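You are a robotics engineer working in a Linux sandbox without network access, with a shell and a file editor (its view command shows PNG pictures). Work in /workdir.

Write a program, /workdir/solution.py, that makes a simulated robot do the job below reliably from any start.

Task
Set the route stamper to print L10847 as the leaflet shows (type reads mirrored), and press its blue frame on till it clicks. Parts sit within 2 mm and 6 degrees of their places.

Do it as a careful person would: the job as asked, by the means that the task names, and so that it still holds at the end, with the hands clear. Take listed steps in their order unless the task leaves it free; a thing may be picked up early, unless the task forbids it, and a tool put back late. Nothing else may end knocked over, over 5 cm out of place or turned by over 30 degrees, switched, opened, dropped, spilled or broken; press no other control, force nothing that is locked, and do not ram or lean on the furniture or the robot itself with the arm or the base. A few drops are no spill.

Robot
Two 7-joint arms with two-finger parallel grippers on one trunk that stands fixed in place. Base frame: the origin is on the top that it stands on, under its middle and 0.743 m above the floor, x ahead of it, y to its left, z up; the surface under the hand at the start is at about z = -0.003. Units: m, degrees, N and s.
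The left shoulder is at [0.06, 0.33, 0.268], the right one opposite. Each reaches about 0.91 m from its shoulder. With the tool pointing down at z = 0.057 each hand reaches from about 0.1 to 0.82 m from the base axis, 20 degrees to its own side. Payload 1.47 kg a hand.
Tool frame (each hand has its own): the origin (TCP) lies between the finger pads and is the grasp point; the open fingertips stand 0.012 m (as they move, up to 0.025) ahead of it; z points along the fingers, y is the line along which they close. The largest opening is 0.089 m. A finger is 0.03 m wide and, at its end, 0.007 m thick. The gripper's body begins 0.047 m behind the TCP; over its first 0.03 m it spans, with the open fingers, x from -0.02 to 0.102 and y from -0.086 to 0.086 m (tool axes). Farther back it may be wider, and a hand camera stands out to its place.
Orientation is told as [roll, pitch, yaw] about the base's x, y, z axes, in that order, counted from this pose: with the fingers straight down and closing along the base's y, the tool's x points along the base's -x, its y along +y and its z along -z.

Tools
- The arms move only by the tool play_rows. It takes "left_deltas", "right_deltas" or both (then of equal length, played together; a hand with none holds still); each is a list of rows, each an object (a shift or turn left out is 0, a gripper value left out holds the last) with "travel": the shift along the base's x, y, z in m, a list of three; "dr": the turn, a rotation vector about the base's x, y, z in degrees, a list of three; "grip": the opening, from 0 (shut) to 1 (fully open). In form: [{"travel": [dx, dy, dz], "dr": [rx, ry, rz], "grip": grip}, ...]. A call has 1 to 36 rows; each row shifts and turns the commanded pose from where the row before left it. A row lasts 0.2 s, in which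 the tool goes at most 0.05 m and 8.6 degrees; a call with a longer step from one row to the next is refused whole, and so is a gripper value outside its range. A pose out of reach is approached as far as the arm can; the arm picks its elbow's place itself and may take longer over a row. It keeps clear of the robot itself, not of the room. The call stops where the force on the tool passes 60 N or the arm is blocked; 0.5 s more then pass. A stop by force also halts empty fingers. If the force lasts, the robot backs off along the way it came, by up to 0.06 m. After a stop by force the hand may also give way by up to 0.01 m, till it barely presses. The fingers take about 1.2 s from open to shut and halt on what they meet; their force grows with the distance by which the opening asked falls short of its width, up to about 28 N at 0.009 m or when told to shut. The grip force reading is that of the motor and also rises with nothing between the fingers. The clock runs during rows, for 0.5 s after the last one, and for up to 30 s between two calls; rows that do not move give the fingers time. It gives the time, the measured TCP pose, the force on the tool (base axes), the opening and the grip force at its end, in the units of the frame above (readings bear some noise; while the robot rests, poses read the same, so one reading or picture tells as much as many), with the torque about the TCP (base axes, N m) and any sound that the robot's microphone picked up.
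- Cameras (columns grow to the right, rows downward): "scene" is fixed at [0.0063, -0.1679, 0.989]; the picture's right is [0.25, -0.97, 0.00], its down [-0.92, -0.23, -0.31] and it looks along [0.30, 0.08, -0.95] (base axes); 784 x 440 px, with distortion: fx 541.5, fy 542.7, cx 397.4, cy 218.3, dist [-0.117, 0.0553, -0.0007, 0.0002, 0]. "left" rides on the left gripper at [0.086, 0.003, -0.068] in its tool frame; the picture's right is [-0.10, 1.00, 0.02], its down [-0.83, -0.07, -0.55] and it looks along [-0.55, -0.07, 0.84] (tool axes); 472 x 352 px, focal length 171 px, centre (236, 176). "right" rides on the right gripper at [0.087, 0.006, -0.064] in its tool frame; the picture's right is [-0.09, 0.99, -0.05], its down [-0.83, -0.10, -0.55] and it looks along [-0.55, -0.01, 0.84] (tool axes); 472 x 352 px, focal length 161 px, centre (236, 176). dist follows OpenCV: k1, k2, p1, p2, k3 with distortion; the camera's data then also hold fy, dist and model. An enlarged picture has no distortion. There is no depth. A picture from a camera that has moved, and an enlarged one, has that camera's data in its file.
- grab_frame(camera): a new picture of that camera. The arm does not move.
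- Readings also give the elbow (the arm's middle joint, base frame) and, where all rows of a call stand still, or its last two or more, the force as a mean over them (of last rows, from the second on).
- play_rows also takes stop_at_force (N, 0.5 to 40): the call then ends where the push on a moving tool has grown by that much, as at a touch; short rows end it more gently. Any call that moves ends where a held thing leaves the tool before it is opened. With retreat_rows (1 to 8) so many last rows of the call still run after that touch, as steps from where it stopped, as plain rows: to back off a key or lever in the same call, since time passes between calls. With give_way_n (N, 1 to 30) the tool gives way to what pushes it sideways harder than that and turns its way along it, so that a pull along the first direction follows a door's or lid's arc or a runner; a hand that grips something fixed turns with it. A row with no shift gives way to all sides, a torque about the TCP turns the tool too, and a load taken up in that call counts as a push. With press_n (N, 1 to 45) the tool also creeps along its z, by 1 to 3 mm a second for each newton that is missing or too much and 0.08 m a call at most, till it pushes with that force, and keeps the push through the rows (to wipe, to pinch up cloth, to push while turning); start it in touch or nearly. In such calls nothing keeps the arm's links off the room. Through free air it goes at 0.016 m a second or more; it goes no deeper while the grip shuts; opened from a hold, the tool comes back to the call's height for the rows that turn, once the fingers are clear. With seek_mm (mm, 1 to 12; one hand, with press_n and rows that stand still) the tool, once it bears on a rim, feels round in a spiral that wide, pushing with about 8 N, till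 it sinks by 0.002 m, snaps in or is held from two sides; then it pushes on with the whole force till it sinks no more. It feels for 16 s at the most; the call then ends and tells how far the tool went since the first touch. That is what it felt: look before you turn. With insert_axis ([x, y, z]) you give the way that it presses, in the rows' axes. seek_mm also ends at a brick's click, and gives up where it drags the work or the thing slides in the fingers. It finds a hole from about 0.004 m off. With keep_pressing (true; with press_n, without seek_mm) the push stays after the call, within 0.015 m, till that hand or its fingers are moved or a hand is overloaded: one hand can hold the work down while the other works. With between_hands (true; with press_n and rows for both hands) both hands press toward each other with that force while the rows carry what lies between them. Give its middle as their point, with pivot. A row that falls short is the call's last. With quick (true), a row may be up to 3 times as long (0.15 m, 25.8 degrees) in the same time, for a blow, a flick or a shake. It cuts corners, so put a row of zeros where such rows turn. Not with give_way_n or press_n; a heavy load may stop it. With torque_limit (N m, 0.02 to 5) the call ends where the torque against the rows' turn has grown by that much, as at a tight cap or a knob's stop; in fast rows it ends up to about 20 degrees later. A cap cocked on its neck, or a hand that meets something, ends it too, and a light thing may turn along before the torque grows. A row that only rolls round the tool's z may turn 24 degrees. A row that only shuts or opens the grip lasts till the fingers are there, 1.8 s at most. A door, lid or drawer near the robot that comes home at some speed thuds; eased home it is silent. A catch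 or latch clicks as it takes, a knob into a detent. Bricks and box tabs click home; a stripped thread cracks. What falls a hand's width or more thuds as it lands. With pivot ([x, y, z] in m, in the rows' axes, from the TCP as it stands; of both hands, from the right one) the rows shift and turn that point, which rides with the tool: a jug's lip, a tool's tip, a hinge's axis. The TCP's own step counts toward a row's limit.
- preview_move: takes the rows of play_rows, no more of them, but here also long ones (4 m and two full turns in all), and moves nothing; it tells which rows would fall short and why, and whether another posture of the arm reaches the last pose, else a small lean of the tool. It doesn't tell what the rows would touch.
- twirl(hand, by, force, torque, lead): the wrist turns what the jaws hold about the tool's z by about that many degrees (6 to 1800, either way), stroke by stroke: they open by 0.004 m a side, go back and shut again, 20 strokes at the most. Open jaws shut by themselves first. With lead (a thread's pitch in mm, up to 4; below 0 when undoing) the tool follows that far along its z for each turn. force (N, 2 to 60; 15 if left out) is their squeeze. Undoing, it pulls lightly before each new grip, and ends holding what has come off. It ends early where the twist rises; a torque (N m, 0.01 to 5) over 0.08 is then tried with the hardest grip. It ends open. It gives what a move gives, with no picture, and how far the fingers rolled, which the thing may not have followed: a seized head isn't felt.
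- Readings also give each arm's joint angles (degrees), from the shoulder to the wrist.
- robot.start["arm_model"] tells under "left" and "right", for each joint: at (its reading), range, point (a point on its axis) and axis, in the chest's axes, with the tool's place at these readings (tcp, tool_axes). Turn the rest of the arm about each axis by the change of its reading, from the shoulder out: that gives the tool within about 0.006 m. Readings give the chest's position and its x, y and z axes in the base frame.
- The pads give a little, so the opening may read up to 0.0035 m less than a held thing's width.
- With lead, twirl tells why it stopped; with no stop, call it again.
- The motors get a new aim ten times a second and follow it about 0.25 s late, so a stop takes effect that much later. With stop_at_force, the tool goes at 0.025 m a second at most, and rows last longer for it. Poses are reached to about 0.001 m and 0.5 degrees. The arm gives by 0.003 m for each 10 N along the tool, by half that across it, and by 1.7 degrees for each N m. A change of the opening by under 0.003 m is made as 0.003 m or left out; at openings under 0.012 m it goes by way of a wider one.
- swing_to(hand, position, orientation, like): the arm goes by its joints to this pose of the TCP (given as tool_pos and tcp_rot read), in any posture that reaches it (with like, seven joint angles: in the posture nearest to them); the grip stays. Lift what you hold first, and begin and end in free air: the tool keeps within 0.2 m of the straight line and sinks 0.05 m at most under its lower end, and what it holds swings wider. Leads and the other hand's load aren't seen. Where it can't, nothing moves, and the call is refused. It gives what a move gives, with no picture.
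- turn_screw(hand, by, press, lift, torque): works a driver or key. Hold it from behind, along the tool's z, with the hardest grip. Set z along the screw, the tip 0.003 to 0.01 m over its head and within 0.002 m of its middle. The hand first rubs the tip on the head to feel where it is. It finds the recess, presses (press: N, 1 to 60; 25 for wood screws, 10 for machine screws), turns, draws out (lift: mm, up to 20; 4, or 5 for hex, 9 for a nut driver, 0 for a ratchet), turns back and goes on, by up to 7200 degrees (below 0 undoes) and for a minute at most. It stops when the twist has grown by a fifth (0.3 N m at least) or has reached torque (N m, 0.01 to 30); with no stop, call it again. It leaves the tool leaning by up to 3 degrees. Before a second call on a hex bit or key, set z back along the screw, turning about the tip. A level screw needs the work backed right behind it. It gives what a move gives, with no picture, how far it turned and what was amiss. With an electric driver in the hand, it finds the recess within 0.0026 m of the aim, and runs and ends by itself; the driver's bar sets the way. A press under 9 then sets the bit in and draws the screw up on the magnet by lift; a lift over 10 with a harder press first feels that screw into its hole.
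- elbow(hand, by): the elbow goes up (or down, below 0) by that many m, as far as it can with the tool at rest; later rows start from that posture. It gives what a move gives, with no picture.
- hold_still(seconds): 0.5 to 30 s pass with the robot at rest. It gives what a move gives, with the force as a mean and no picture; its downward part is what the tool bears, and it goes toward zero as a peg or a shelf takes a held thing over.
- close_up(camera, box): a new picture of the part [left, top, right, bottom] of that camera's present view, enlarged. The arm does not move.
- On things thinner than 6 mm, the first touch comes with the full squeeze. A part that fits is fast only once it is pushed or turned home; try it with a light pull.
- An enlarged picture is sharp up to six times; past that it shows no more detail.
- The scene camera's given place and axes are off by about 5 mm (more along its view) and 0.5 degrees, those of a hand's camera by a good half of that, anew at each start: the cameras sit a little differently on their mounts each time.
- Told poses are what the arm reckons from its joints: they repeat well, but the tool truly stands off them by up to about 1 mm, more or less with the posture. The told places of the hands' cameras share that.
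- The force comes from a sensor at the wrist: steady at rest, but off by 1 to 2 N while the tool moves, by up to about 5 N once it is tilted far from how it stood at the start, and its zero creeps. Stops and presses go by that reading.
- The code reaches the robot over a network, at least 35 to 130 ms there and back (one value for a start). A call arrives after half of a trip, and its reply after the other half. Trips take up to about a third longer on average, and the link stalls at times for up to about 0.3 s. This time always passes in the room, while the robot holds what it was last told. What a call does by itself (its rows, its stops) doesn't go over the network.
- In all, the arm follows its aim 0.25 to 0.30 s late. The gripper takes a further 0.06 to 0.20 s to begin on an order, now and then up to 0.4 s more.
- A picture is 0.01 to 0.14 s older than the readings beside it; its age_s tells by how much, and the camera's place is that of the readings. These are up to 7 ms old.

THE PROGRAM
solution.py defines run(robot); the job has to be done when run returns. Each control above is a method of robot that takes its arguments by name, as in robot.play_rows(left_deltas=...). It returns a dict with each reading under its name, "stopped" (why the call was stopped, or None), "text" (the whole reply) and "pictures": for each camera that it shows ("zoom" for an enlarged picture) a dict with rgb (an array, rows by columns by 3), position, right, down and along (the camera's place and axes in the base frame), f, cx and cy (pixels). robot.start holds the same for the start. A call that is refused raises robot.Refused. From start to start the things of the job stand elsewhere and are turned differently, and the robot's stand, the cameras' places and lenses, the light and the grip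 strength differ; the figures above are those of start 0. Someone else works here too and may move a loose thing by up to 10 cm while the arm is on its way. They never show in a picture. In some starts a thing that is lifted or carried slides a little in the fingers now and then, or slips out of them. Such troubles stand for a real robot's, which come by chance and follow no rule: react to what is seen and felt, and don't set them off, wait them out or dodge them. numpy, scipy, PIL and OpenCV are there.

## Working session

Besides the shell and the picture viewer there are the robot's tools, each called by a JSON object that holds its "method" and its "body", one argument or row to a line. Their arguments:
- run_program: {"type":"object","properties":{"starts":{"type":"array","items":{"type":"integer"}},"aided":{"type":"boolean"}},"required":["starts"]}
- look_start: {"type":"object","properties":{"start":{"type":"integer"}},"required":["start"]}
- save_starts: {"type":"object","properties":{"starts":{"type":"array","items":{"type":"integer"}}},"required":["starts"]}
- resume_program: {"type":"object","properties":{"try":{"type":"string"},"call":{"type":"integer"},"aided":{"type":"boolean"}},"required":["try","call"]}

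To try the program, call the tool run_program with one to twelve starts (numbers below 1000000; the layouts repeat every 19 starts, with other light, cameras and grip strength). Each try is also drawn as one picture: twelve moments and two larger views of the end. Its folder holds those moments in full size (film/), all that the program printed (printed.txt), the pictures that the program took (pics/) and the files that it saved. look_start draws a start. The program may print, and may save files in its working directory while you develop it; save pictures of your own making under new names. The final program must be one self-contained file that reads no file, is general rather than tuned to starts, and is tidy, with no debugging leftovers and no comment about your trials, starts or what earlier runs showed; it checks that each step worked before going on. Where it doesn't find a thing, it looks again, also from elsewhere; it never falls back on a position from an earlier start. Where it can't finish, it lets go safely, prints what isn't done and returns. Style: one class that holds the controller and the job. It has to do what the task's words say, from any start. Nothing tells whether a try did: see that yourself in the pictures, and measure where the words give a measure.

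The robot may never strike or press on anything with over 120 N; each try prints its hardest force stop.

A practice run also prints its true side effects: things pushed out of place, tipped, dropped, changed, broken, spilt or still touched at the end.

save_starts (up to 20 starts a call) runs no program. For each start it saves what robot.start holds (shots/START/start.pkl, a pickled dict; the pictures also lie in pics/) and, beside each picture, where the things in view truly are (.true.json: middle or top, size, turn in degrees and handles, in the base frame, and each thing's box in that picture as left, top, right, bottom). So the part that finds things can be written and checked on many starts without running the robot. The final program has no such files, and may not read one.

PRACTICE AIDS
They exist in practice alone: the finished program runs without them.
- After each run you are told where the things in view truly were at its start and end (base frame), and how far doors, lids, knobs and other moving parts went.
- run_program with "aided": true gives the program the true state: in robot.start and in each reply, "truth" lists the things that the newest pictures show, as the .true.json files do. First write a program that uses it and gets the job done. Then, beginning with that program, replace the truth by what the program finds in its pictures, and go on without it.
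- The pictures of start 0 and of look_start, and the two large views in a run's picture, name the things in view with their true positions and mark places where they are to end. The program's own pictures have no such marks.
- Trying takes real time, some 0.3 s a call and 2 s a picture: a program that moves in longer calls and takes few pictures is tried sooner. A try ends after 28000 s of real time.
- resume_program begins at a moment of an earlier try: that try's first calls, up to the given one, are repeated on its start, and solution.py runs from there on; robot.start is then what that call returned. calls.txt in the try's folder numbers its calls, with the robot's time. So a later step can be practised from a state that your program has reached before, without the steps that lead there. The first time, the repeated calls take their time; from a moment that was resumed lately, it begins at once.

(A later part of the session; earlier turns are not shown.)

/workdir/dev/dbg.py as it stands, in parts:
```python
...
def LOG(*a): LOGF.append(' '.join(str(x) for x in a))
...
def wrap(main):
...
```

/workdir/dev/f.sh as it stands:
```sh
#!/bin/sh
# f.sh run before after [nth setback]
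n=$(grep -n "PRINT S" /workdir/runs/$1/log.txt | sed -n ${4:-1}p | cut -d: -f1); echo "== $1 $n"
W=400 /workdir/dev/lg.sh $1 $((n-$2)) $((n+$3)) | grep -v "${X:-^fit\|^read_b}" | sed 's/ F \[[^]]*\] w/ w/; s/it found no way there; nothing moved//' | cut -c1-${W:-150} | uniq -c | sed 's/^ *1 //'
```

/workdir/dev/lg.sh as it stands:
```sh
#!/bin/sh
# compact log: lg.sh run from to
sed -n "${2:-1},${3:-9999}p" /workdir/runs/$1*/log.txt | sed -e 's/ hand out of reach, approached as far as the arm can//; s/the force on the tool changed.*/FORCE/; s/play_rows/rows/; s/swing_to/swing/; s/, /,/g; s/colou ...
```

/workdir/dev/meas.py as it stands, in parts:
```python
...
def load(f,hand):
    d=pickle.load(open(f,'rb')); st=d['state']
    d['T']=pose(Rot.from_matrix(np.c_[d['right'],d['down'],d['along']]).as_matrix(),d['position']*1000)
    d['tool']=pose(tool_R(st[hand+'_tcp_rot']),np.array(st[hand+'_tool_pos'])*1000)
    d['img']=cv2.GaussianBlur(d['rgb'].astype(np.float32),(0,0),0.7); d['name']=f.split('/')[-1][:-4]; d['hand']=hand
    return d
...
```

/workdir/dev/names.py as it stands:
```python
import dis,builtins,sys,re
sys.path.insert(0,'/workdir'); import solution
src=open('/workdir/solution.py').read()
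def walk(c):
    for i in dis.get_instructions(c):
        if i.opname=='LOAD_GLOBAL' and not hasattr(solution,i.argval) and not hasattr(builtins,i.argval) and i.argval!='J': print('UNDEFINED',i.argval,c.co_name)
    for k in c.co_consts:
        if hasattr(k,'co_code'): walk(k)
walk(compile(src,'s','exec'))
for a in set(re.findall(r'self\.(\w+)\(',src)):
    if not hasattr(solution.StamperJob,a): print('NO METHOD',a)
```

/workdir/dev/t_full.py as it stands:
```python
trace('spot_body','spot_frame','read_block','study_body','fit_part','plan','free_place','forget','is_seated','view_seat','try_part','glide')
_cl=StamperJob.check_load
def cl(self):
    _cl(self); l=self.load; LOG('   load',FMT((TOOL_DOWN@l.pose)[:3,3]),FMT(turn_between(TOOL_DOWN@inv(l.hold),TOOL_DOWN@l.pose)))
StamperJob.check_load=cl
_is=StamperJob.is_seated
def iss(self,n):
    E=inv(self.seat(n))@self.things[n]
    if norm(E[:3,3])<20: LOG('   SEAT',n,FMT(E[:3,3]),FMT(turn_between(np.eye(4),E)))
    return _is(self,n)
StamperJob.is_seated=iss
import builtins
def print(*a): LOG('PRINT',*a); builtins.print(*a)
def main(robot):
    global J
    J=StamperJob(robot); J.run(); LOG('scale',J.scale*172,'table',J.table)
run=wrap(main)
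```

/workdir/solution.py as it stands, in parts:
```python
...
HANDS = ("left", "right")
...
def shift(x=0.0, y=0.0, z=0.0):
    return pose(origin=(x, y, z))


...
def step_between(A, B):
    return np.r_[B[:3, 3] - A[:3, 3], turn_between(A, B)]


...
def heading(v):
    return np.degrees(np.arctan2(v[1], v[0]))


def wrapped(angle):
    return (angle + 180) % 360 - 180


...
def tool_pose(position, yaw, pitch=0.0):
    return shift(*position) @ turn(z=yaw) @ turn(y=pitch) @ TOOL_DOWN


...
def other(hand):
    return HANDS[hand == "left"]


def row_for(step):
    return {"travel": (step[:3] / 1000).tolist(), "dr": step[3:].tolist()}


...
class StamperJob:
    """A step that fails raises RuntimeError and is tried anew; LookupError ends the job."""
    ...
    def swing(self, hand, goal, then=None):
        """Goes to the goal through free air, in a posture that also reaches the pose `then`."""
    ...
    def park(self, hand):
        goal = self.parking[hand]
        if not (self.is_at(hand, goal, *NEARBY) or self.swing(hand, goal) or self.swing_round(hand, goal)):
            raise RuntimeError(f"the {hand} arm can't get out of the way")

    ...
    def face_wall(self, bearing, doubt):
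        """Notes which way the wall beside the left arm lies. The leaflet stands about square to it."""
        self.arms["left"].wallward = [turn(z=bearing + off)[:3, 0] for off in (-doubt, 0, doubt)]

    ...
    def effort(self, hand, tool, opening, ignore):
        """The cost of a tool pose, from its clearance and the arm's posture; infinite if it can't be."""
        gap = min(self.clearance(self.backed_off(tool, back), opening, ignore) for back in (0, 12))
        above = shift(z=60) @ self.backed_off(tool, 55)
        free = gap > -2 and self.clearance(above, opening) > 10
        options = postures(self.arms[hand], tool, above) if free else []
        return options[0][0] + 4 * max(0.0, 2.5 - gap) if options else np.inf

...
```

{"method": "run_program", "body": {
  "starts": [120,125,108,109,110,111,112,113],
  "aided": true
}}

```text
start 120: the program ran to its end; ended at 758 s after 848 calls; force stops 0; side effects: none; picture: runs/031_start120/film.png
truly, at the start (base frame, m): route stamper body middle [0.285, -0.046, 0.018], turned 82.0 degrees; figure four type block middle [0.236, 0.263, 0.02], turned -59.0 degrees; figure zero type block middle [0.091, 0.099, 0.012], turned 127.0 degrees; figure seven type block middle [0.176, 0.254, 0.02], turned 54.0 degrees; figure one type block middle [0.031, 0.198, 0.012], turned 14.0 degrees; letter l type block middle [0.108, 0.236, 0.02], turned -86.0 degrees; figure eight type block middle [0.216, 0.31, 0.012], turned 63.0 degrees; blue locking frame middle [0.371, -0.258, 0.014], turned 66.0 degrees; route stamper leaflet middle [0.445, 0.195, 0.13], turned -62.0 degrees; figure three type block middle [0.259, 0.215, 0.02], turned -65.0 degrees; figure six type block middle [0.221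, 0.138, 0.02], turned -68.0 degrees; type board middle [0.198, 0.186, 0.002], turned -65.0 degrees; letter h type block middle [0.138, 0.157, 0.02], turned -65.0 degrees; frame rest middle [0.389, -0.257, 0.006], turned -46.0 degrees
truly, at the end (base frame, m): route stamper body middle [0.248, -0.09, 0.018], turned 82.0 degrees; figure four type block middle [0.236, 0.263, 0.02], turned -59.0 degrees; figure zero type block middle [0.091, 0.099, 0.012], turned 127.0 degrees; figure seven type block middle [0.176, 0.254, 0.02], turned 54.0 degrees; figure one type block middle [0.031, 0.198, 0.012], turned 14.0 degrees; letter l type block middle [0.241, -0.141, 0.034], turned -98.0 degrees; figure eight type block middle [0.216, 0.31, 0.012], turned 63.0 degrees; blue locking frame middle [0.371, -0.258, 0.014], turned 66.0 degrees; frame rest middle [0.389, -0.257, 0.006], turned -46.0 degrees
Setback with block L: the arm does not get there.
Setback with block L: the arm does not get there.
Setback with block L: the arm does not get there.
Setback with block L: the arm does not get there.
Setback with block L: the arm does not get there.
Setback with block L: the arm does not get there.
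Setback with block L: the arm does not get there.
Setback with block L: the arm does not get there.
Setback with block 1: the arm does not get there.
Setback with block 1: the arm does not get there.
Setback with block 1: the arm does not get there.
Setback with block 1: the arm does not get there.
Setback with block 1: the arm does not get there.
Setback with block 1: the arm does not get there.
Setback with block 1: the arm does not get there.
Setback with block 1: the arm does not get there.
Setback with block 1: the arm does not get there.
Setback with block 1: the arm does not get there.
Stopped: block 1 could not be set. Not set: block 1, block 0, block 8, block 4, block 7, the frame.

start 125: the program ran to its end; ended at 723 s after 790 calls; force stops 0; side effects: none; picture: runs/031_start125/film.png
truly, at the start (base frame, m): route stamper body middle [0.356, -0.125, 0.024], turned 42.0 degrees; figure four type block middle [0.242, 0.137, 0.024], turned -164.0 degrees; figure zero type block middle [0.342, 0.13, 0.024], turned -160.0 degrees; figure seven type block middle [0.373, 0.155, 0.024], turned 19.0 degrees; figure one type block middle [0.458, 0.058, 0.024], turned -16.0 degrees; letter l type block middle [0.261, 0.186, 0.024], turned 25.0 degrees; figure eight type block middle [0.451, 0.236, 0.01], turned 18.0 degrees; blue locking frame middle [0.337, -0.354, 0.021], turned -99.0 degrees; route stamper leaflet middle [0.589, -0.049, 0.132], turned -89.0 degrees; figure three type block middle [0.42, 0.122, 0.024], turned -88.0 degrees; type board middle [0.348, 0.12, 0.004], turned -88.0 degrees; figure six type block middle [0.349, 0.066, 0.024], turned -91.0 degrees; letter h type block middle [0.275, 0.118, 0.024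], turned -88.0 degrees; frame rest middle [0.337, -0.354, 0.008], turned -99.0 degrees
truly, at the end (base frame, m): route stamper body middle [0.355, -0.126, 0.024], turned 42.0 degrees; figure four type block middle [0.382, -0.102, 0.041], turned -138.0 degrees; figure zero type block middle [0.346, -0.134, 0.041], turned -138.0 degrees; figure seven type block middle [0.399, -0.086, 0.041], turned -138.0 degrees; figure one type block middle [0.329, -0.15, 0.041], turned -138.0 degrees; letter l type block middle [0.312, -0.166, 0.041], turned -138.0 degrees; figure eight type block middle [0.364, -0.119, 0.041], turned -138.0 degrees; blue locking frame middle [0.355, -0.126, 0.045], turned -138.0 degrees; figure six type block middle [0.349, 0.066, 0.024], turned -91.0 degrees; route stamper leaflet middle [0.589, -0.049, 0.132], turned -89.0 degrees; frame rest middle [0.337, -0.354, 0.008], turned -99.0 degrees; letter h type block middle [0.275, 0.118, 0.024], turned -88.0 degrees; figure three type block middle [0.42, 0.122, 0.024], turned -88.0 degrees; type board middle [0.348, 0.12, 0.004], turned -88.0 degrees
Setback with block 8: the arm does not get there.
Setback with block 8: the arm does not get there.
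Setback with block 8: the arm does not get there.
Setback with block 8: the arm does not get there.
Setback with block 8: it is not where it was seen.
Setback with block 4: it is not where it was seen.
The stamper is set to print L10847 and its frame has clicked on.

start 108: the program ran to its end; ended at 334 s after 327 calls; force stops 0; side effects: none; picture: runs/031_start108/film.png
truly, at the start (base frame, m): route stamper body middle [0.262, 0.014, 0.013], turned -123.0 degrees; figure four type block middle [0.267, 0.379, 0.013], turned 36.0 degrees; figure zero type block middle [0.366, 0.29, 0.013], turned 179.0 degrees; figure seven type block middle [0.437, 0.347, 0.013], turned -91.0 degrees; figure one type block middle [0.258, 0.224, 0.013], turned 180.0 degrees; letter l type block middle [0.418, 0.202, 0.013], turned -70.0 degrees; figure eight type block middle [0.342, 0.166, 0.005], turned 83.0 degrees; blue locking frame middle [0.203, -0.192, 0.007], turned -61.0 degrees; route stamper leaflet middle [0.569, 0.096, 0.123], turned -97.0 degrees; figure three type block middle [0.435, 0.276, 0.013], turned -100.0 degrees; type board middle [0.362, 0.289, -0.005], turned -100.0 degrees; letter h type block middle [0.288, 0.302, 0.013], turned -100.0 degrees; figure six type block middle [0.352, 0.233, 0.013], turned -103.0 degrees; frame rest middle [0.228, -0.198, -0.001], turned -117.0 degrees
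truly, at the end (base frame, m): route stamper body middle [0.262, 0.012, 0.013], turned -123.0 degrees; figure four type block middle [0.28, 0.039, 0.028], turned -123.0 degrees; figure zero type block middle [0.256, 0.003, 0.028], turned -123.0 degrees; figure seven type block middle [0.291, 0.057, 0.028], turned -123.0 degrees; figure one type block middle [0.244, -0.015, 0.028], turned -123.0 degrees; letter l type block middle [0.232, -0.033, 0.028], turned -123.0 degrees; figure eight type block middle [0.267, 0.021, 0.028], turned -123.0 degrees; blue locking frame middle [0.262, 0.012, 0.032], turned 57.0 degrees; frame rest middle [0.228, -0.198, -0.001], turned -117.0 degrees; figure six type block middle [0.352, 0.233, 0.013], turned -103.0 degrees; route stamper leaflet middle [0.569, 0.096, 0.123], turned -97.0 degrees; letter h type block middle [0.288, 0.302, 0.013], turned -100.0 degrees; type board middle [0.362, 0.289, -0.005], turned -100.0 degrees; figure three type block middle [0.435, 0.276, 0.013], turned -100.0 degrees
Setback with block L: it is not where it was seen.
The stamper is set to print L10847 and its frame has clicked on.

start 109: the program ran to its end; ended at 285 s after 293 calls; force stops 0; side effects: none; picture: runs/031_start109/film.png
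truly, at the start (base frame, m): route stamper body middle [0.305, -0.09, 0.018], turned -3.0 degrees; figure four type block middle [0.234, 0.17, 0.015], turned 59.0 degrees; figure zero type block middle [0.361, 0.176, 0.019], turned 47.0 degrees; figure seven type block middle [0.411, 0.015, 0.019], turned -69.0 degrees; figure one type block middle [0.435, 0.176, 0.019], turned -154.0 degrees; letter l type block middle [0.297, 0.029, 0.019], turned 85.0 degrees; figure eight type block middle [0.26, 0.063, 0.019], turned -56.0 degrees; blue locking frame middle [0.232, -0.359, 0.016], turned -115.0 degrees; route stamper leaflet middle [0.562, -0.201, 0.127], turned -99.0 degrees; figure three type block middle [0.424, 0.098, 0.019], turned -92.0 degrees; figure six type block middle [0.352, 0.041, 0.019], turned -95.0 degrees; type board middle [0.354, 0.101, -0.001], turned -92.0 degrees; letter h type block middle [0.284, 0.103, 0.019], turned -92.0 degrees; frame rest middle [0.232, -0.359, 0.003], turned -115.0 degrees
truly, at the end (base frame, m): route stamper body middle [0.307, -0.09, 0.018], turned -3.0 degrees; figure four type block middle [0.272, -0.089, 0.036], turned -3.0 degrees; figure zero type block middle [0.318, -0.091, 0.036], turned 177.0 degrees; figure seven type block middle [0.249, -0.087, 0.036], turned -3.0 degrees; figure one type block middle [0.342, -0.091, 0.036], turned -3.0 degrees; letter l type block middle [0.365, -0.093, 0.036], turned -3.0 degrees; figure eight type block middle [0.295, -0.09, 0.036], turned -3.0 degrees; blue locking frame middle [0.307, -0.09, 0.039], turned 177.0 degrees; figure six type block middle [0.352, 0.041, 0.019], turned -95.0 degrees; letter h type block middle [0.284, 0.103, 0.019], turned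 -92.0 degrees; type board middle [0.354, 0.101, -0.001], turned -92.0 degrees; figure three type block middle [0.424, 0.098, 0.019], turned -92.0 degrees; route stamper leaflet middle [0.562, -0.201, 0.127], turned -99.0 degrees; frame rest middle [0.232, -0.359, 0.003], turned -115.0 degrees
The stamper is set to print L10847 and its frame has clicked on.

start 110: the program ran to its end; ended at 266 s after 279 calls; force stops 0; side effects: none; picture: runs/031_start110/film.png
truly, at the start (base frame, m): route stamper body middle [0.235, -0.123, 0.015], turned -121.0 degrees; figure four type block middle [0.129, -0.031, 0.008], turned -81.0 degrees; figure zero type block middle [0.25, 0.002, 0.016], turned 81.0 degrees; figure seven type block middle [0.269, 0.114, 0.016], turned 148.0 degrees; figure one type block middle [0.195, 0.139, 0.016], turned 124.0 degrees; letter l type block middle [0.238, 0.068, 0.016], turned -149.0 degrees; figure eight type block middle [0.368, 0.147, 0.008], turned 45.0 degrees; blue locking frame middle [0.239, -0.36, 0.014], turned 135.0 degrees; route stamper leaflet middle [0.495, -0.116, 0.125], turned -87.0 degrees; figure three type block middle [0.315, 0.095, 0.016], turned -79.0 degrees; type board middle [0.249, 0.082, -0.004], turned -79.0 degrees; figure six type block middle [0.26, 0.025, 0.016], turned -82.0 degrees; letter h type block middle [0.183, 0.069, 0.016], turned -79.0 degrees; frame rest middle [0.238, -0.349, 0.001], turned -81.0 degrees
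truly, at the end (base frame, m): route stamper body middle [0.235, -0.124, 0.015], turned -122.0 degrees; figure four type block middle [0.253, -0.095, 0.032], turned -121.0 degrees; figure zero type block middle [0.229, -0.134, 0.032], turned -121.0 degrees; figure seven type block middle [0.264, -0.076, 0.032], turned -121.0 degrees; figure one type block middle [0.218, -0.153, 0.032], turned -121.0 degrees; letter l type block middle [0.205, -0.172, 0.032], turned -122.0 degrees; figure eight type block middle [0.241, -0.114, 0.032], turned -121.0 degrees; blue locking frame middle [0.235, -0.124, 0.036], turned -122.0 degrees; figure six type block middle [0.26, 0.025, 0.016], turned -82.0 degrees; letter h type block middle [0.183, 0.069, 0.016], turned -79.0 degrees; route stamper leaflet middle [0.495, -0.116, 0.125], turned -87.0 degrees; type board middle [0.249, 0.082, -0.004], turned -79.0 degrees; figure three type block middle [0.315, 0.095, 0.016], turned -79.0 degrees; frame rest middle [0.238, -0.349, 0.001], turned -81.0 degrees
The stamper is set to print L10847 and its frame has clicked on.

start 111: the program ran to its end; ended at 437 s after 423 calls; force stops 0; side effects: none; picture: runs/031_start111/film.png
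truly, at the start (base frame, m): route stamper body middle [0.258, -0.041, 0.02], turned -77.0 degrees; figure four type block middle [0.261, 0.297, 0.021], turned 70.0 degrees; figure zero type block middle [0.199, 0.288, 0.021], turned -80.0 degrees; figure seven type block middle [0.254, 0.23, 0.021], turned 5.0 degrees; figure one type block middle [0.153, 0.212, 0.021], turned -163.0 degrees; letter l type block middle [0.34, 0.197, 0.021], turned 96.0 degrees; figure eight type block middle [0.366, 0.127, 0.012], turned -63.0 degrees; blue locking frame middle [0.342, -0.267, 0.014], turned -6.0 degrees; route stamper leaflet middle [0.55, 0.036, 0.129], turned -75.0 degrees; figure three type block middle [0.33, 0.233, 0.021], turned -73.0 degrees; figure six type block middle [0.275, 0.154, 0.021], turned -76.0 degrees; frame rest middle [0.347, -0.248, 0.005], turned -76.0 degrees
truly, at the end (base frame, m): route stamper body middle [0.259, -0.036, 0.02], turned -77.0 degrees; figure four type block middle [0.251, -0.001, 0.037], turned -77.0 degrees; figure zero type block middle [0.261, -0.047, 0.037], turned 103.0 degrees; figure seven type block middle [0.246, 0.022, 0.037], turned -77.0 degrees; figure one type block middle [0.266, -0.07, 0.037], turned 102.0 degrees; letter l type block middle [0.271, -0.094, 0.037], turned -77.0 degrees; figure eight type block middle [0.256, -0.025, 0.037], turned -77.0 degrees; blue locking frame middle [0.259, -0.036, 0.041], turned 102.0 degrees; figure six type block middle [0.275, 0.154, 0.021], turned -76.0 degrees; letter h type block middle [0.185, 0.189, 0.021], turned -73.0 degrees; frame rest middle [0.347, -0.248, 0.005], turned -76.0 degrees; type board middle [0.257, 0.211, 0.0], turned -73.0 degrees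; route stamper leaflet middle [0.55, 0.036, 0.129], turned -75.0 degrees; figure three type block middle [0.33, 0.233, 0.021], turned -73.0 degrees
Setback with block L: it has shifted in the fingers.
Setback with block L: it slipped out of the fingers.
The stamper is set to print L10847 and its frame has clicked on.

start 112: the program ran to its end; ended at 528 s after 748 calls; force stops 0; side effects: none; picture: runs/031_start112/film.png
truly, at the start (base frame, m): route stamper body middle [0.334, -0.144, 0.019], turned 139.0 degrees; figure four type block middle [0.244, 0.223, 0.006], turned 140.0 degrees; figure zero type block middle [0.293, 0.032, 0.019], turned 92.0 degrees; figure seven type block middle [0.341, 0.214, 0.011], turned 58.0 degrees; figure one type block middle [0.349, 0.097, 0.019], turned 138.0 degrees; letter l type block middle [0.235, 0.063, 0.016], turned 71.0 degrees; figure eight type block middle [0.226, 0.146, 0.006], turned -114.0 degrees; blue locking frame middle [0.256, -0.331, 0.013], turned 171.0 degrees; figure three type block middle [0.426, 0.086, 0.019], turned -98.0 degrees; letter h type block middle [0.289, 0.105, 0.019], turned -98.0 degrees; figure six type block middle [0.35, 0.042, 0.019], turned -101.0 degrees; type board middle [0.357, 0.095, 0.0], turned -98.0 degrees; route stamper leaflet middle [0.58, -0.168, 0.128], turned -99.0 degrees; frame rest middle [0.253, -0.346, 0.004], turned -120.0 degrees
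truly, at the end (base frame, m): route stamper body middle [0.334, -0.144, 0.019], turned 139.0 degrees; figure four type block middle [0.244, 0.223, 0.006], turned 140.0 degrees; figure zero type block middle [0.343, -0.152, 0.036], turned 139.0 degrees; figure seven type block middle [0.341, 0.214, 0.011], turned 58.0 degrees; figure one type block middle [0.36, -0.166, 0.036], turned 139.0 degrees; letter l type block middle [0.378, -0.182, 0.036], turned -41.0 degrees; figure eight type block middle [0.174, 0.209, 0.006], turned -23.0 degrees; blue locking frame middle [0.256, -0.331, 0.013], turned 171.0 degrees; letter h type block middle [0.289, 0.105, 0.019], turned -98.0 degrees; type board middle [0.357, 0.095, 0.0], turned -98.0 degrees; figure six type block middle [0.35, 0.042, 0.019], turned -101.0 degrees; figure three type block middle [0.426, 0.086, 0.019], turned -98.0 degrees
Setback with block 8: it is not where it was seen.
Setback with block 8: it is not where it was seen.
Setback with block 8: it is not where it was seen.
Setback with block 8: there is no way to take it.
Setback with block 8: it is not where it was seen.
Setback with block 8: it is not where it was seen.
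Setback with block 8: there is no way to take it.
Setback with block 8: it is not where it was seen.
Setback with block 8: the arm does not get there.
Setback with block 8: the arm does not get there.
Stopped: block 8 could not be set. Not set: block 8, block 4, block 7, the frame.

start 113: the program ran to its end; ended at 342 s after 331 calls; force stops 0; side effects: none; picture: runs/031_start113/film.png
truly, at the start (base frame, m): route stamper body middle [0.195, -0.007, 0.017], turned 168.0 degrees; figure four type block middle [0.281, 0.222, 0.018], turned -168.0 degrees; figure zero type block middle [0.2, 0.094, 0.018], turned 11.0 degrees; figure seven type block middle [0.151, 0.072, 0.018], turned 170.0 degrees; figure one type block middle [0.252, 0.142, 0.018], turned -56.0 degrees; letter l type block middle [0.33, 0.215, 0.018], turned -39.0 degrees; figure eight type block middle [0.189, 0.183, 0.018], turned 73.0 degrees; blue locking frame middle [0.223, -0.232, 0.016], turned -97.0 degrees; route stamper leaflet middle [0.494, -0.027, 0.129], turned -82.0 degrees; figure three type block middle [0.308, 0.153, 0.018], turned -85.0 degrees; type board middle [0.237, 0.146, 0.0], turned -85.0 degrees; figure six type block middle [0.243, 0.09, 0.018], turned -88.0 degrees; letter h type block middle [0.167, 0.14, 0.018], turned -85.0 degrees
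truly, at the end (base frame, m): route stamper body middle [0.198, -0.008, 0.017], turned 168.0 degrees; figure four type block middle [0.168, -0.001, 0.033], turned -12.0 degrees; figure zero type block middle [0.208, -0.01, 0.033], turned 168.0 degrees; figure seven type block middle [0.147, 0.004, 0.033], turned -12.0 degrees; figure one type block middle [0.229, -0.014, 0.033], turned 168.0 degrees; letter l type block middle [0.249, -0.019, 0.033], turned -12.0 degrees; figure eight type block middle [0.188, -0.005, 0.033], turned -12.0 degrees; blue locking frame middle [0.198, -0.008, 0.036], turned 168.0 degrees; figure six type block middle [0.243, 0.09, 0.018], turned -88.0 degrees; letter h type block middle [0.167, 0.14, 0.018], turned -85.0 degrees; type board middle [0.237, 0.146, 0.0], turned -85.0 degrees; figure three type block middle [0.308, 0.153, 0.018], turned -85.0 degrees; frame rest middle [0.223, -0.232, 0.004], turned -97.0 degrees; route stamper leaflet middle [0.494, -0.027, 0.129], turned -82.0 degrees
Setback with block 8: it is not where it was seen.
The stamper is set to print L10847 and its frame has clicked on.
```

```bash
cd /workdir && W=170 dev/f.sh 031_start120 22 30 1 | cut -c1-135; grep -c . runs/031_start120/log.txt; grep -n "^plan\|PRINT" runs/031_start120/log.txt | cut -c1-120 | tail -42
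```

```text
== 031_start120 89
      4 REFUSED swing 
 [79] rows left 69.7 [0.2021,0.0058,0.3226] [-0.2,54.9,-120.3] [100,9,-14,100,-29,117,143] w 0.0232 
      2 REFUSED swing 
 [82] rows left 71.3 [0.2015,0.0058,0.3918] [-0.2,55.0,-120.4] [100,9,-12,89,-32,127,137] w 0.0232 
      2 REFUSED swing 
 [85] rows left 76.5 [0.33,0.1649,0.3497] [-0.4,0.0,148.8] [111,-58,-44,122,-37,104,43] w 0.0232 
glide left -> True
      6 REFUSED swing 
 [92] swing left 80.5 [0.2015,0.0053,0.3218] [0.2,55.0,-119.9] [105,10,-19,100,-28,117,142] w 0.0232 
 [94] rows left 83.3 [0.202,0.0059,0.2661] [0.1,55.0,-120.0] [104,11,-19,106,-27,109,146] w 0.0232 ['left: row 3 (row 3: the arm would 
 [95] rows left 84.2 [0.2019,0.0059,0.2664] [0.1,55.0,-120.0] [104,11,-19,106,-27,109,146] w 0.0232 ['left: row 1 (row 1: the arm would
glide left -> False
PRINT Setback with block L: the arm does not get there.
free_place -> (201.8,5.8,37.4) yaw 60.0 tilt 125.0
 [96] rows left 85.8 [0.2019,0.0059,0.2663] [0.1,55.0,-120.0] [104,11,-19,106,-27,109,146] w 0.0232 ['left: row 1 (row 1: the arm would
glide left -> False
      6 REFUSED swing 
 [103] rows left 88.0 [0.2017,0.006,0.3225] [0.1,54.9,-120.0] [104,9,-18,100,-29,117,143] w 0.0232 
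 [104] swing left 88.9 [0.2017,0.0061,0.3221] [0.1,55.0,-120.0] [104,9,-18,100,-29,117,143] w 0.0232 
 [106] rows left 91.6 [0.2019,0.0061,0.2657] [0.1,55.0,-120.0] [102,11,-17,106,-27,109,146] w 0.0232 ['left: row 3 (row 3: the arm woul
      4 REFUSED swing 
 [111] rows left 93.6 [0.2015,0.0059,0.3222] [0.1,54.9,-120.0] [102,9,-16,100,-29,117,143] w 0.0232 
      2 REFUSED swing 
 [114] rows left 95.2 [0.2019,0.0064,0.3918] [0.0,55.1,-120.0] [102,9,-15,90,-32,127,137] w 0.0232 
      2 REFUSED swing 
 [117] rows left 100.5 [0.3296,0.1645,0.3504] [-0.3,-0.2,148.7] [111,-58,-44,122,-37,104,42] w 0.0232 
glide left -> True
      6 REFUSED swing 
665
20:plan L -> {hold:(16.5,-0.0,39.6) yaw -180.0 tilt 125.0 width:22.99 cost:14.37 hand:left name:L}
31:plan L -> {hold:(16.6,0.0,39.6) yaw 180.0 tilt 125.0 width:22.99 cost:13.32 hand:left name:L}
89:PRINT Setback with block L: the arm does not get there.
124:PRINT Setback with block L: the arm does not get there.
133:plan L -> {hold:(13.4,-0.0,41.5) yaw -180.0 tilt 138.0 width:22.99 cost:15.57 hand:right name:L}
156:PRINT Setback with block L: the arm does not get there.
157:plan L -> {hold:(-0.0,13.4,36.2) yaw -90.0 tilt 138.0 width:17.54 cost:16.71 hand:right name:L}
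200:PRINT Setback with block L: the arm does not get there.
201:plan L -> {hold:(13.4,-0.0,41.5) yaw -180.0 tilt 138.0 width:22.99 cost:19.57 hand:right name:L}
234:PRINT Setback with block L: the arm does not get there.
237:plan L -> {hold:(16.6,-0.0,39.6) yaw -180.0 tilt 125.0 width:22.99 cost:20.88 hand:left name:L}
247:plan L -> {hold:(16.6,0.0,39.6) yaw 180.0 tilt 125.0 width:22.99 cost:19.28 hand:left name:L}
303:PRINT Setback with block L: the arm does not get there.
344:PRINT Setback with block L: the arm does not get there.
353:plan L -> {hold:(-0.0,13.4,36.2) yaw -90.0 tilt 138.0 width:17.54 cost:20.71 hand:right name:L}
367:PRINT Setback with block L: the arm does not get there.
369:plan L -> {hold:(-0.0,13.4,36.2) yaw -90.0 tilt 138.0 width:17.54 cost:22.11 hand:left name:L}
379:plan L -> {hold:(-0.0,13.4,36.2) yaw -90.0 tilt 138.0 width:17.54 cost:20.53 hand:left name:L}
404:plan L -> {hold:(0.0,0.0,39.7) yaw -0.0 tilt 180.0 width:22.99 cost:6.69 hand:left name:L}
415:plan L -> {hold:(0.0,0.0,39.7) yaw -0.0 tilt 180.0 width:22.99 cost:4.99 hand:left name:L}
467:plan 1 -> {hold:(-8.2,0.0,41.5) yaw 0.0 tilt 138.0 width:22.99 cost:13.58 hand:left name:1}
470:PRINT Setback with block 1: the arm does not get there.
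472:plan 1 -> {hold:(-2.2,0.0,41.8) yaw 0.0 tilt 155.0 width:22.99 cost:13.88 hand:right name:1}
500:PRINT Setback with block 1: the arm does not get there.
501:plan 1 -> {hold:(-8.2,0.0,41.5) yaw 0.0 tilt 138.0 width:22.99 cost:15.48 hand:right name:1}
529:PRINT Setback with block 1: the arm does not get there.
531:plan 1 -> {hold:(-13.4,0.0,41.5) yaw 0.0 tilt 138.0 width:22.99 cost:15.77 hand:left name:1}
534:PRINT Setback with block 1: the arm does not get there.
536:plan 1 -> {hold:(-13.4,0.0,41.5) yaw 0.0 tilt 138.0 width:22.99 cost:17.78 hand:right name:1}
564:PRINT Setback with block 1: the arm does not get there.
566:plan 1 -> {hold:(-8.2,0.0,41.5) yaw 0.0 tilt 138.0 width:22.99 cost:18.58 hand:left name:1}
569:PRINT Setback with block 1: the arm does not get there.
571:plan 1 -> {hold:(-2.2,0.0,41.8) yaw 0.0 tilt 155.0 width:22.99 cost:18.88 hand:right name:1}
599:PRINT Setback with block 1: the arm does not get there.
601:plan 1 -> {hold:(-13.4,0.0,41.5) yaw 0.0 tilt 138.0 width:22.99 cost:20.77 hand:left name:1}
604:PRINT Setback with block 1: the arm does not get there.
606:plan 1 -> {hold:(-8.2,0.0,41.5) yaw 0.0 tilt 138.0 width:22.99 cost:21.48 hand:right name:1}
634:PRINT Setback with block 1: the arm does not get there.
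635:plan 1 -> {hold:(-2.2,0.0,41.8) yaw 0.0 tilt 155.0 width:22.99 cost:22.88 hand:right name:1}
663:PRINT Setback with block 1: the arm does not get there.
664:PRINT Stopped: block 1 could not be set. Not set: block 1, block 0, block 8, block 4, block 7, the frame.
```

```bash
cd /workdir && F() { W=420 dev/lg.sh $1 $2 $3 | grep -v "^fit\|^read_b" | sed 's/ F \[[^]]*\] w/ w/; s/it found no way there; nothing moved//' | uniq -c | sed 's/^ *1 //'; }; F 031_start120 36 72; echo; F 031_start120 467 500; python3 - <<'E'
import pickle,collections
st,log=pickle.load(open('/workdir/runs/031_start120/rec.pkl','rb'))
c=collections.Counter(l[2] for l in log if isinstance(l[2],str)); print(c)
k=0
for i,l in enumerate(log[-45:]):
    if l[0]=='swing_to': print({k:[round(x,2) for x in v] for k,v in l[1].items() if k in('position','like','orientation')},isinstance(l[2],str)) if i%3==0 else 0
    if l[0]=='preview_move': print(l[2]['text'][:400])
E
```

```text
 [50] rows left 45.1 [0.1087,0.2197,0.0465] [-0.2,55.0,-86.0] [-25,-29,109,153,17,76,153] w 0.0232 
 [51] rows left 46.6 [0.1091,0.2194,0.105] [-0.3,55.0,-86.0] [-2,-24,83,153,10,86,156] w 0.0232 
free_place -> (201.8,5.8,37.4) yaw 60.0 tilt 125.0
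 [52] rows left 50.2 [0.1945,0.0223,0.1049] [0.4,54.9,-117.0] [-44,-36,125,119,-5,83,140] w 0.0232 ['left: row 10 (row 10: the arm would meet the other arm; short by 0.019 m and 3.0 degrees)']
glide left -> False
 [53] rows left 51.1 [0.1946,0.0229,0.1057] [0.3,54.9,-117.0] [-44,-36,124,119,-5,83,140] w 0.0232 ['left: row 1 (row 1: the arm would meet the other arm; short by 0.018 m and 0.0 degrees)']
REFUSED swing 
 [55] rows left 52.1 [0.1946,0.0229,0.1056] [0.3,54.9,-117.0] [-44,-36,124,119,-5,83,140] w 0.0232 ['left: row 1 (row 1: the arm would meet the other arm; short by 0.019 m and 0.0 degrees)']
REFUSED swing 
 [57] rows left 53.2 [0.1946,0.0229,0.1056] [0.3,54.9,-117.0] [-44,-36,124,119,-5,83,140] w 0.0232 ['left: row 1 (row 1: the arm would meet the other arm; short by 0.019 m and 0.0 degrees)']
REFUSED swing 
 [59] rows left 54.2 [0.1946,0.0229,0.1056] [0.3,54.9,-117.0] [-44,-36,124,119,-5,83,140] w 0.0232 ['left: row 1 (row 1: the arm would meet the other arm; short by 0.021 m and 0.0 degrees)']
REFUSED swing 
 [61] rows left 55.3 [0.1946,0.0229,0.1056] [0.3,54.9,-117.0] [-44,-36,124,119,-5,83,140] w 0.0232 ['left: row 1 (row 1: the arm would meet the other arm; short by 0.021 m and 0.0 degrees)']
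REFUSED swing 
 [63] rows left 56.3 [0.1946,0.0229,0.1056] [0.3,54.9,-117.0] [-44,-36,124,119,-5,83,140] w 0.0232 ['left: row 1 (row 1: the arm would meet the other arm; short by 0.021 m and 0.0 degrees)']
REFUSED swing 
 [65] rows left 57.4 [0.1946,0.0229,0.1056] [0.3,54.9,-117.0] [-44,-36,124,119,-5,83,140] w 0.0232 ['left: row 1 (row 1: the arm would meet the other arm; short by 0.024 m and 0.0 degrees)']
REFUSED swing 
 [67] rows left 58.4 [0.1946,0.0229,0.1056] [0.3,54.9,-117.0] [-44,-36,124,119,-5,83,140] w 0.0232 ['left: row 1 (row 1: the arm would meet the other arm; short by 0.024 m and 0.0 degrees)']
REFUSED swing 
 [69] rows left 59.5 [0.1946,0.0229,0.1056] [0.3,54.9,-117.0] [-44,-36,124,119,-5,83,140] w 0.0232 ['left: row 1 (row 1: the arm would meet the other arm; short by 0.024 m and 0.0 degrees)']
REFUSED swing 
 [71] rows left 60.5 [0.1946,0.0229,0.1056] [0.3,54.9,-117.0] [-44,-36,124,119,-5,83,140] w 0.0232 ['left: row 1 (row 1: the arm would meet the other arm; short by 0.024 m and 0.0 degrees)']
 [72] swing left 64.4 [0.2017,0.0061,0.3919] [-0.1,55.0,-120.3] [103,9,-16,90,-32,127,137] w 0.0232 
 [74] rows left 67.7 [0.2019,0.006,0.266] [-0.1,54.9,-120.3] [100,11,-14,106,-27,110,146] w 0.0232 ['left: row 6 (row 6: the arm would meet the other arm; short by 0.018 m and 0.0 degrees)']
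      4 REFUSED swing 
 [79] rows left 69.7 [0.2021,0.0058,0.3226] [-0.2,54.9,-120.3] [100,9,-14,100,-29,117,143] w 0.0232 
REFUSED swing 

plan 1 -> {hold:(-8.2,0.0,41.5) yaw 0.0 tilt 138.0 width:22.99 cost:13.58 hand:left name:1}
 [450] swing left 428.7 [0.3305,0.165,0.349] [-0.1,-0.1,148.8] [3,-34,20,125,11,87,-12] w 0.0312 
glide left -> False
PRINT Setback with block 1: the arm does not get there.
 [451] swing left 432.0 [0.33,0.2501,0.5597] [-0.1,0.2,90.3] [17,-19,0,78,0,121,-73] w 0.0312 
plan 1 -> {hold:(-2.2,0.0,41.8) yaw 0.0 tilt 155.0 width:22.99 cost:13.88 hand:right name:1}
     12 REFUSED swing 
 [484] swing right 456.8 [0.3309,-0.1654,0.3506] [0.0,-0.1,-148.7] [3,-34,20,125,11,87,-12] w 0.0289 
      9 REFUSED swing 
 [494] rows right 459.4 [0.3304,-0.1655,0.3758] [0.0,-0.1,-148.7] [2,-33,20,120,10,91,-12] w 0.0289 
      3 REFUSED swing 
glide right -> False
PRINT Setback with block 1: the arm does not get there.
Counter({'it found no way there; nothing moved': 299})
right hand would fall short: row 1 (row 1: the arm would meet the other arm; short by 0.057 m and 17.0 degrees; no clear posture reaches the last pose from here; it does with the tool turned by [8.0, 13.0, 0.0] degrees about the base axes)
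right hand would fall short: row 1 (row 1: the arm would meet the other arm; short by 0.057 m and 17.0 degrees; no clear posture reaches the last pose from here; it does with the tool turned by [8.0, 13.0, 0.0] degrees about the base axes)
right hand would fall short: row 1 (row 1: the arm would meet the robot's body; short by 0.085 m and 2.0 degrees; no clear posture reaches the last pose from here; it does with the tool turned by [15.0, 4.0, 0.0] degrees about the base axes)
right hand would fall short: row 1 (row 1: the arm would meet the other arm; short by 0.056 m and 16.0 degrees; no clear posture reaches the last pose from here; it does with the tool turned by [8.0, 13.0, 0.0] degrees about the base axes)
right hand would fall short: row 1 (row 1: the arm would meet the other arm; short by 0.077 m and 2.0 degrees; no clear posture reaches the last pose from here; it does with the tool turned by [15.0, 4.0, 0.0] degrees about the base axes)
right hand would fall short: row 1 (row 1: the arm would meet the other arm; short by 0.057 m and 17.0 degrees; no clear posture reaches the last pose from here; it does with the tool turned by [8.0, 13.0, 0.0] degrees about the base axes)
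right hand would fall short: row 1 (row 1: the arm would meet the robot's body; short by 0.01 m and 3.0 degrees; no clear posture reaches the last pose from here; it does with the tool turned by [7.0, 13.0, -4.0] degrees about the base axes)
right hand would fall short: row 1 (row 1: the arm would meet the robot's body; short by 0.016 m and 4.0 degrees; no clear posture reaches the last pose from here; it does with the tool turned by [11.0, 3.0, -10.0] degrees about the base axes)
right hand would fall short: row 1 (row 1: the arm would meet the other arm; short by 0.056 m and 10.0 degrees; no clear posture reaches the last pose from here; it does with the tool turned by [8.0, 13.0, 0.0] degrees about the base axes)
right hand would fall short: row 1 (row 1: the arm would meet the other arm; short by 0.077 m and 2.0 degrees; no clear posture reaches the last pose from here; it does with the tool turned by [15.0, 4.0, 0.0] degrees about the base axes)
right hand would fall short: row 1 (row 1: the arm would meet the other arm; short by 0.057 m and 17.0 degrees; no clear posture reaches the last pose from here; it does with the tool turned by [8.0, 13.0, 0.0] degrees about the base axes)
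right hand would fall short: row 1 (row 1: the arm would meet the robot's body; short by 0.018 m and 5.0 degrees; no clear posture reaches the last pose from here; it does with the tool turned by [10.0, 25.0, -14.0] degrees about the base axes)
right hand would fall short: row 1 (row 1: the arm would meet the other arm; short by 0.044 m and 8.0 degrees; no clear posture reaches the last pose from here; it does with the tool turned by [8.0, 13.0, 0.0] degrees about the base axes)
right hand would fall short: row 1 (row 1: the arm would meet the robot's body; short by 0.01 m and 3.0 degrees; no clear posture reaches the last pose from here; it does with the tool turned by [7.0, 13.0, -4.0] degrees about the base axes)
right hand would fall short: row 1 (row 1: the arm would meet the robot's body; short by 0.016 m and 4.0 degrees; no clear posture reaches the last pose from here; it does with the tool turned by [11.0, 3.0, -10.0] degrees about the base axes)
right hand would fall short: row 1 (row 1: the arm would meet the other arm; short by 0.056 m and 10.0 degrees; no clear posture reaches the last pose from here; it does with the tool turned by [8.0, 13.0, 0.0] degrees about the base axes)
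right hand would fall short: row 1 (row 1: the arm would meet the robot's body; short by 0.018 m and 5.0 degrees; no clear posture reaches the last pose from here; it does with the tool turned by [10.0, 25.0, -14.0] degrees about the base axes)
right hand would fall short: row 1 (row 1: the arm would meet the other arm; short by 0.044 m and 8.0 degrees; no clear posture reaches the last pose from here; it does with the tool turned by [8.0, 13.0, 0.0] degrees about the base axes)
every row is in reach
{'position': [0.03, 0.2, 0.15], 'orientation': [-0.39, 25.32, -165.53], 'like': [83.76, 16.54, 20.0, 112.7, -37.79, 56.93, 110.98]} True
{'position': [0.03, 0.2, 0.22], 'orientation': [-0.39, 25.32, -165.53], 'like': [84.4, 11.21, 20.0, 107.97, -32.56, 64.8, 104.5]} True
{'position': [0.03, 0.2, 0.31], 'orientation': [-0.39, 25.32, -165.53], 'like': [85.32, 8.0, 20.0, 97.58, -28.92, 76.6, 97.84]} True
{'position': [0.03, 0.2, 0.38], 'orientation': [-0.39, 25.32, -165.53], 'like': [86.61, 8.68, 20.0, 85.69, -28.33, 87.05, 93.56]} True
{'position': [0.03, 0.2, 0.15], 'orientation': [-0.39, 25.32, -165.53], 'like': [120.57, 16.29, -20.0, 113.83, -25.47, 51.83, 102.91]} True
{'position': [0.03, 0.2, 0.22], 'orientation': [-0.39, 25.32, -165.53], 'like': [121.4, 11.06, -20.0, 108.66, -24.64, 61.6, 99.21]} True
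{'position': [0.03, 0.2, 0.31], 'orientation': [-0.39, 25.32, -165.53], 'like': [122.23, 7.9, -20.0, 98.03, -23.51, 74.48, 94.23]} True
{'position': [0.03, 0.2, 0.38], 'orientation': [-0.39, 25.32, -165.53], 'like': [104.43, 8.15, 0.0, 85.94, -25.4, 85.89, 91.71]} True
```

```bash
cd /workdir && cat build.sh && cat dev/t_probe.py | head -30; grep -n "def squeezed" -A14 src/*.py; grep -n "def tool_pose" -A6 src/*.py; grep -n "def hand_shape" -A22 src/*.py; python3 -c "
import pickle;s=pickle.load(open('shots/6/start.pkl','rb'));print(s['arm_model']['left']['range'])"
```

```text
#!/bin/sh
# debug build; "./build.sh final" gives the clean one
cd /workdir
if [ "$1" = final ]; then cat src/*.py > solution.py; else cat src/*.py dev/dbg.py dev/t_full.py > solution.py; fi
python3 dev/names.py
def main(robot):
    J=StamperJob(robot); J.park('left'); J.park('right')
    J.swing('left',tool_pose((300,0,200),150))
    for q in (None,(-45,0,0,95,0,85,-80),(-70,0,0,125,0,55,-80),(-90,-5,0,135,0,50,-80),(-120,-5,0,135,0,50,-80),(-90,-5,0,135,0,50,-80),(-60,-5,0,70,0,115,-80),(-25,-5,0,70,0,115,-80)):
        if q:
            end=forward(J.arms['right'],np.radians([q]))[0][0]
            angles = Rotation.from_matrix((end @ TOOL_DOWN)[:3, :3]).as_euler("xyz", degrees=True)
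            try: J.call("swing_to", hand='right', position=(end[:3, 3] / 1000).tolist(), orientation=angles.tolist(), like=list(q))
            except robot.Refused as e: print(q,e); continue
        out=[]
        for x,y in ((130,-150),(130,-190),(164,-182),(164,-230),(200,-230),(215,-330),(240,-390)):
            s=''
            for z in (45,110):
              for yaw in (0,90,180):
                step = step_between(J.aims['left'], tool_pose((x,y,z),yaw))
                v=robot.preview_move(left_deltas=[{**row_for(step),'grip':0.45}])['text']
                s+='+' if 'fall short' not in v else 'o' if 'another posture' in v else '-'
            out.append(s)
        print(q,*out)
run=wrap(main)
src/a_shapes.py:99:def squeezed(T, middle):
src/a_shapes.py-100-    """A part's pose in tool axes once the pads have centred it and turned it square to them."""
src/a_shapes.py-101-    axis = T[:3, np.abs(T[1, :3]).argmax()]
src/a_shapes.py-102-    T = nudged(T @ shift(*middle), np.r_[0, 0, 0, np.degrees(np.cross(axis, (0, np.sign(axis[1]), 0)))])
src/a_shapes.py-103-    return shift(y=-T[1, 3]) @ T @ shift(*-middle)
src/a_shapes.py-104-
src/a_shapes.py-105-
src/a_shapes.py-106-def tool_pose(position, yaw, pitch=0.0):
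src/a_shapes.py-107-    return shift(*position) @ turn(z=yaw) @ turn(y=pitch) @ TOOL_DOWN
src/a_shapes.py-108-
src/a_shapes.py-109-
src/a_shapes.py-110-# ---------------------------------------------------------------- shapes
src/a_shapes.py-111-
src/a_shapes.py-112-def rectangle(length, width, x=0.0, y=0.0):
src/a_shapes.py-113-    return np.array([(-1, -1), (1, -1), (1, 1), (-1, 1)]) * (length / 2, width / 2) + (x, y)
src/a_shapes.py:106:def tool_pose(position, yaw, pitch=0.0):
src/a_shapes.py-107-    return shift(*position) @ turn(z=yaw) @ turn(y=pitch) @ TOOL_DOWN
src/a_shapes.py-108-
src/a_shapes.py-109-
src/a_shapes.py-110-# ---------------------------------------------------------------- shapes
src/a_shapes.py-111-
src/a_shapes.py-112-def rectangle(length, width, x=0.0, y=0.0):
src/a_shapes.py:233:def hand_shape(opening, whole=True):
src/a_shapes.py-234-    """The hand in tool axes; not whole, it is only what stands before the hand's own camera."""
src/a_shapes.py-235-    tip, half = tip_reach(opening), opening / 2
src/a_shapes.py-236-    parts = [box(-28, 28, -52, 52, -80, -47), box(-62, 45, -52, 52, -280, -80)]
src/a_shapes.py-237-    for side in (-1, 1):
src/a_shapes.py-238-        parts += [box(-15, 15, side * half, side * (half + 7.4), tip - 40, tip),
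src/a_shapes.py-239-                  box(-8, 8, side * (half + 7.4), side * (half + 13), tip - 40, tip - 6),
src/a_shapes.py-240-                  box(-16, 16, side * half, side * (half + 20), tip - 52, tip - 38),
src/a_shapes.py-241-                  box(-16, 16, side * min(half, 12), side * (half + 43), tip - 80, tip - 50)]
src/a_shapes.py-242-    if whole:
src/a_shapes.py-243-        parts.append(box(45, 114, -24, 24, -110, -46))
src/a_shapes.py-244-    return make_shape(parts)
src/a_shapes.py-245-
src/a_shapes.py-246-
src/a_shapes.py-247-def finger_shape():
src/a_shapes.py-248-    """A fingertip in detail: x across it, y along it from its end, z outward from the pad."""
src/a_shapes.py-249-    def plate(half, start, end):
src/a_shapes.py-250-        corner = arc(half - 3, end - 3, 3, 3, 0, 90, 5)
src/a_shapes.py-251-        return [np.r_[[(-half, start), (half, start)], corner, corner[::-1] * (-1, 1)]]
src/a_shapes.py-252-
src/a_shapes.py-253-    shape = make_shape([prism(plate(14.66, -33, -0.3), 0.1, 2.1, "b", DARK),
src/a_shapes.py-254-                        prism(plate(15.0, -13, 0), 2.1, 7.5, "t", DARK),
src/a_shapes.py-255-                        prism([rectangle(2, 2, 13.13, -1.88)], 2.6, 7.0, "v", DARK)], spacing=0.8)
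[[-175.0, 175.0], [-116.0, 118.0], [-175.0, 175.0], [-3.0, 181.0], [-175.0, 175.0], [-95.0, 178.0], [-175.0, 175.0]]
```

```bash
cd /workdir && cat > dev/t_probe2.py <<'E'
def main(robot):
    J=StamperJob(robot); J.park('left'); J.park('right'); J.face_wall(118,12)
    for hand in HANDS:
        J.park(other(hand)); sh=J.arms[hand].points[0]; place=np.r_[330,sh[1]/2,350]; J.swing(hand,tool_pose(place,heading(sh-place)))
        for P in ((31,198,25),(108,236,33),(91,99,25)):
            for lean in (0,25,42,55):
                out=[]
                for az in range(-180,46,15):   # the way that the wrist lies from the tip
                    T=tool_pose(P,az,lean)
                    assert lean==0 or abs(wrapped(heading(-T[:3,2])-az))<1
                    T=T@shift(z=-22)
                    e=J.effort(hand,T,32,[]); s=''
                    if e<np.inf:
                        for h in (0,60,115):
                            v=robot.preview_move(**{hand+'_deltas':[{**row_for(step_between(J.aims[hand],shift(z=h)@T)),'grip':0.38}]})['text']
                            s+='+' if 'fall short' not in v else 'o' if 'another posture' in v else '-'
                            if s[-1]=='-': break
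                        s+=str(min(9,round(e)))
                    out.append(f'{s or ".":5}')
                LOG('MAP',hand[0],P[0],f'{lean:2}',''.join(out))
run=wrap(main)
E
cat src/*.py dev/dbg.py dev/t_probe2.py > solution.py; python3 - <<'E'
exec(open('/workdir/dev/rep.py').read())
T=tool_pose((0,0,0),-60,42); print(heading(-T[:3,2]),T[2,0])
E
```

```text
-59.99999999999999 0.6691306063588582
```

{"method": "run_program", "body": {
  "starts": [120],
  "aided": true
}}

```text
start 120: the program ran to its end; ended at 63 s after 360 calls; force stops 0; side effects: none; picture: runs/032_start120/film.png
truly, at the start (base frame, m): route stamper body middle [0.285, -0.046, 0.018], turned 82.0 degrees; figure four type block middle [0.236, 0.263, 0.02], turned -59.0 degrees; figure zero type block middle [0.091, 0.099, 0.012], turned 127.0 degrees; figure seven type block middle [0.176, 0.254, 0.02], turned 54.0 degrees; figure one type block middle [0.031, 0.198, 0.012], turned 14.0 degrees; letter l type block middle [0.108, 0.236, 0.02], turned -86.0 degrees; figure eight type block middle [0.216, 0.31, 0.012], turned 63.0 degrees; blue locking frame middle [0.371, -0.258, 0.014], turned 66.0 degrees; route stamper leaflet middle [0.445, 0.195, 0.13], turned -62.0 degrees; figure three type block middle [0.259, 0.215, 0.02], turned -65.0 degrees; figure six type block middle [0.221, 0.138, 0.02], turned -68.0 degrees; type board middle [0.198, 0.186, 0.002], turned -65.0 degrees; letter h type block middle [0.138, 0.157, 0.02], turned -65.0 degrees; frame rest middle [0.389, -0.257, 0.006], turned -46.0 degrees
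truly, at the end (base frame, m): route stamper body middle [0.285, -0.046, 0.018], turned 82.0 degrees; figure four type block middle [0.236, 0.263, 0.02], turned -59.0 degrees; figure zero type block middle [0.091, 0.099, 0.012], turned 127.0 degrees; figure seven type block middle [0.176, 0.254, 0.02], turned 54.0 degrees; figure one type block middle [0.031, 0.198, 0.012], turned 14.0 degrees; letter l type block middle [0.108, 0.236, 0.02], turned -86.0 degrees; figure eight type block middle [0.216, 0.31, 0.012], turned 63.0 degrees; blue locking frame middle [0.371, -0.258, 0.014], turned 66.0 degrees; frame rest middle [0.389, -0.257, 0.006], turned -46.0 degrees
```

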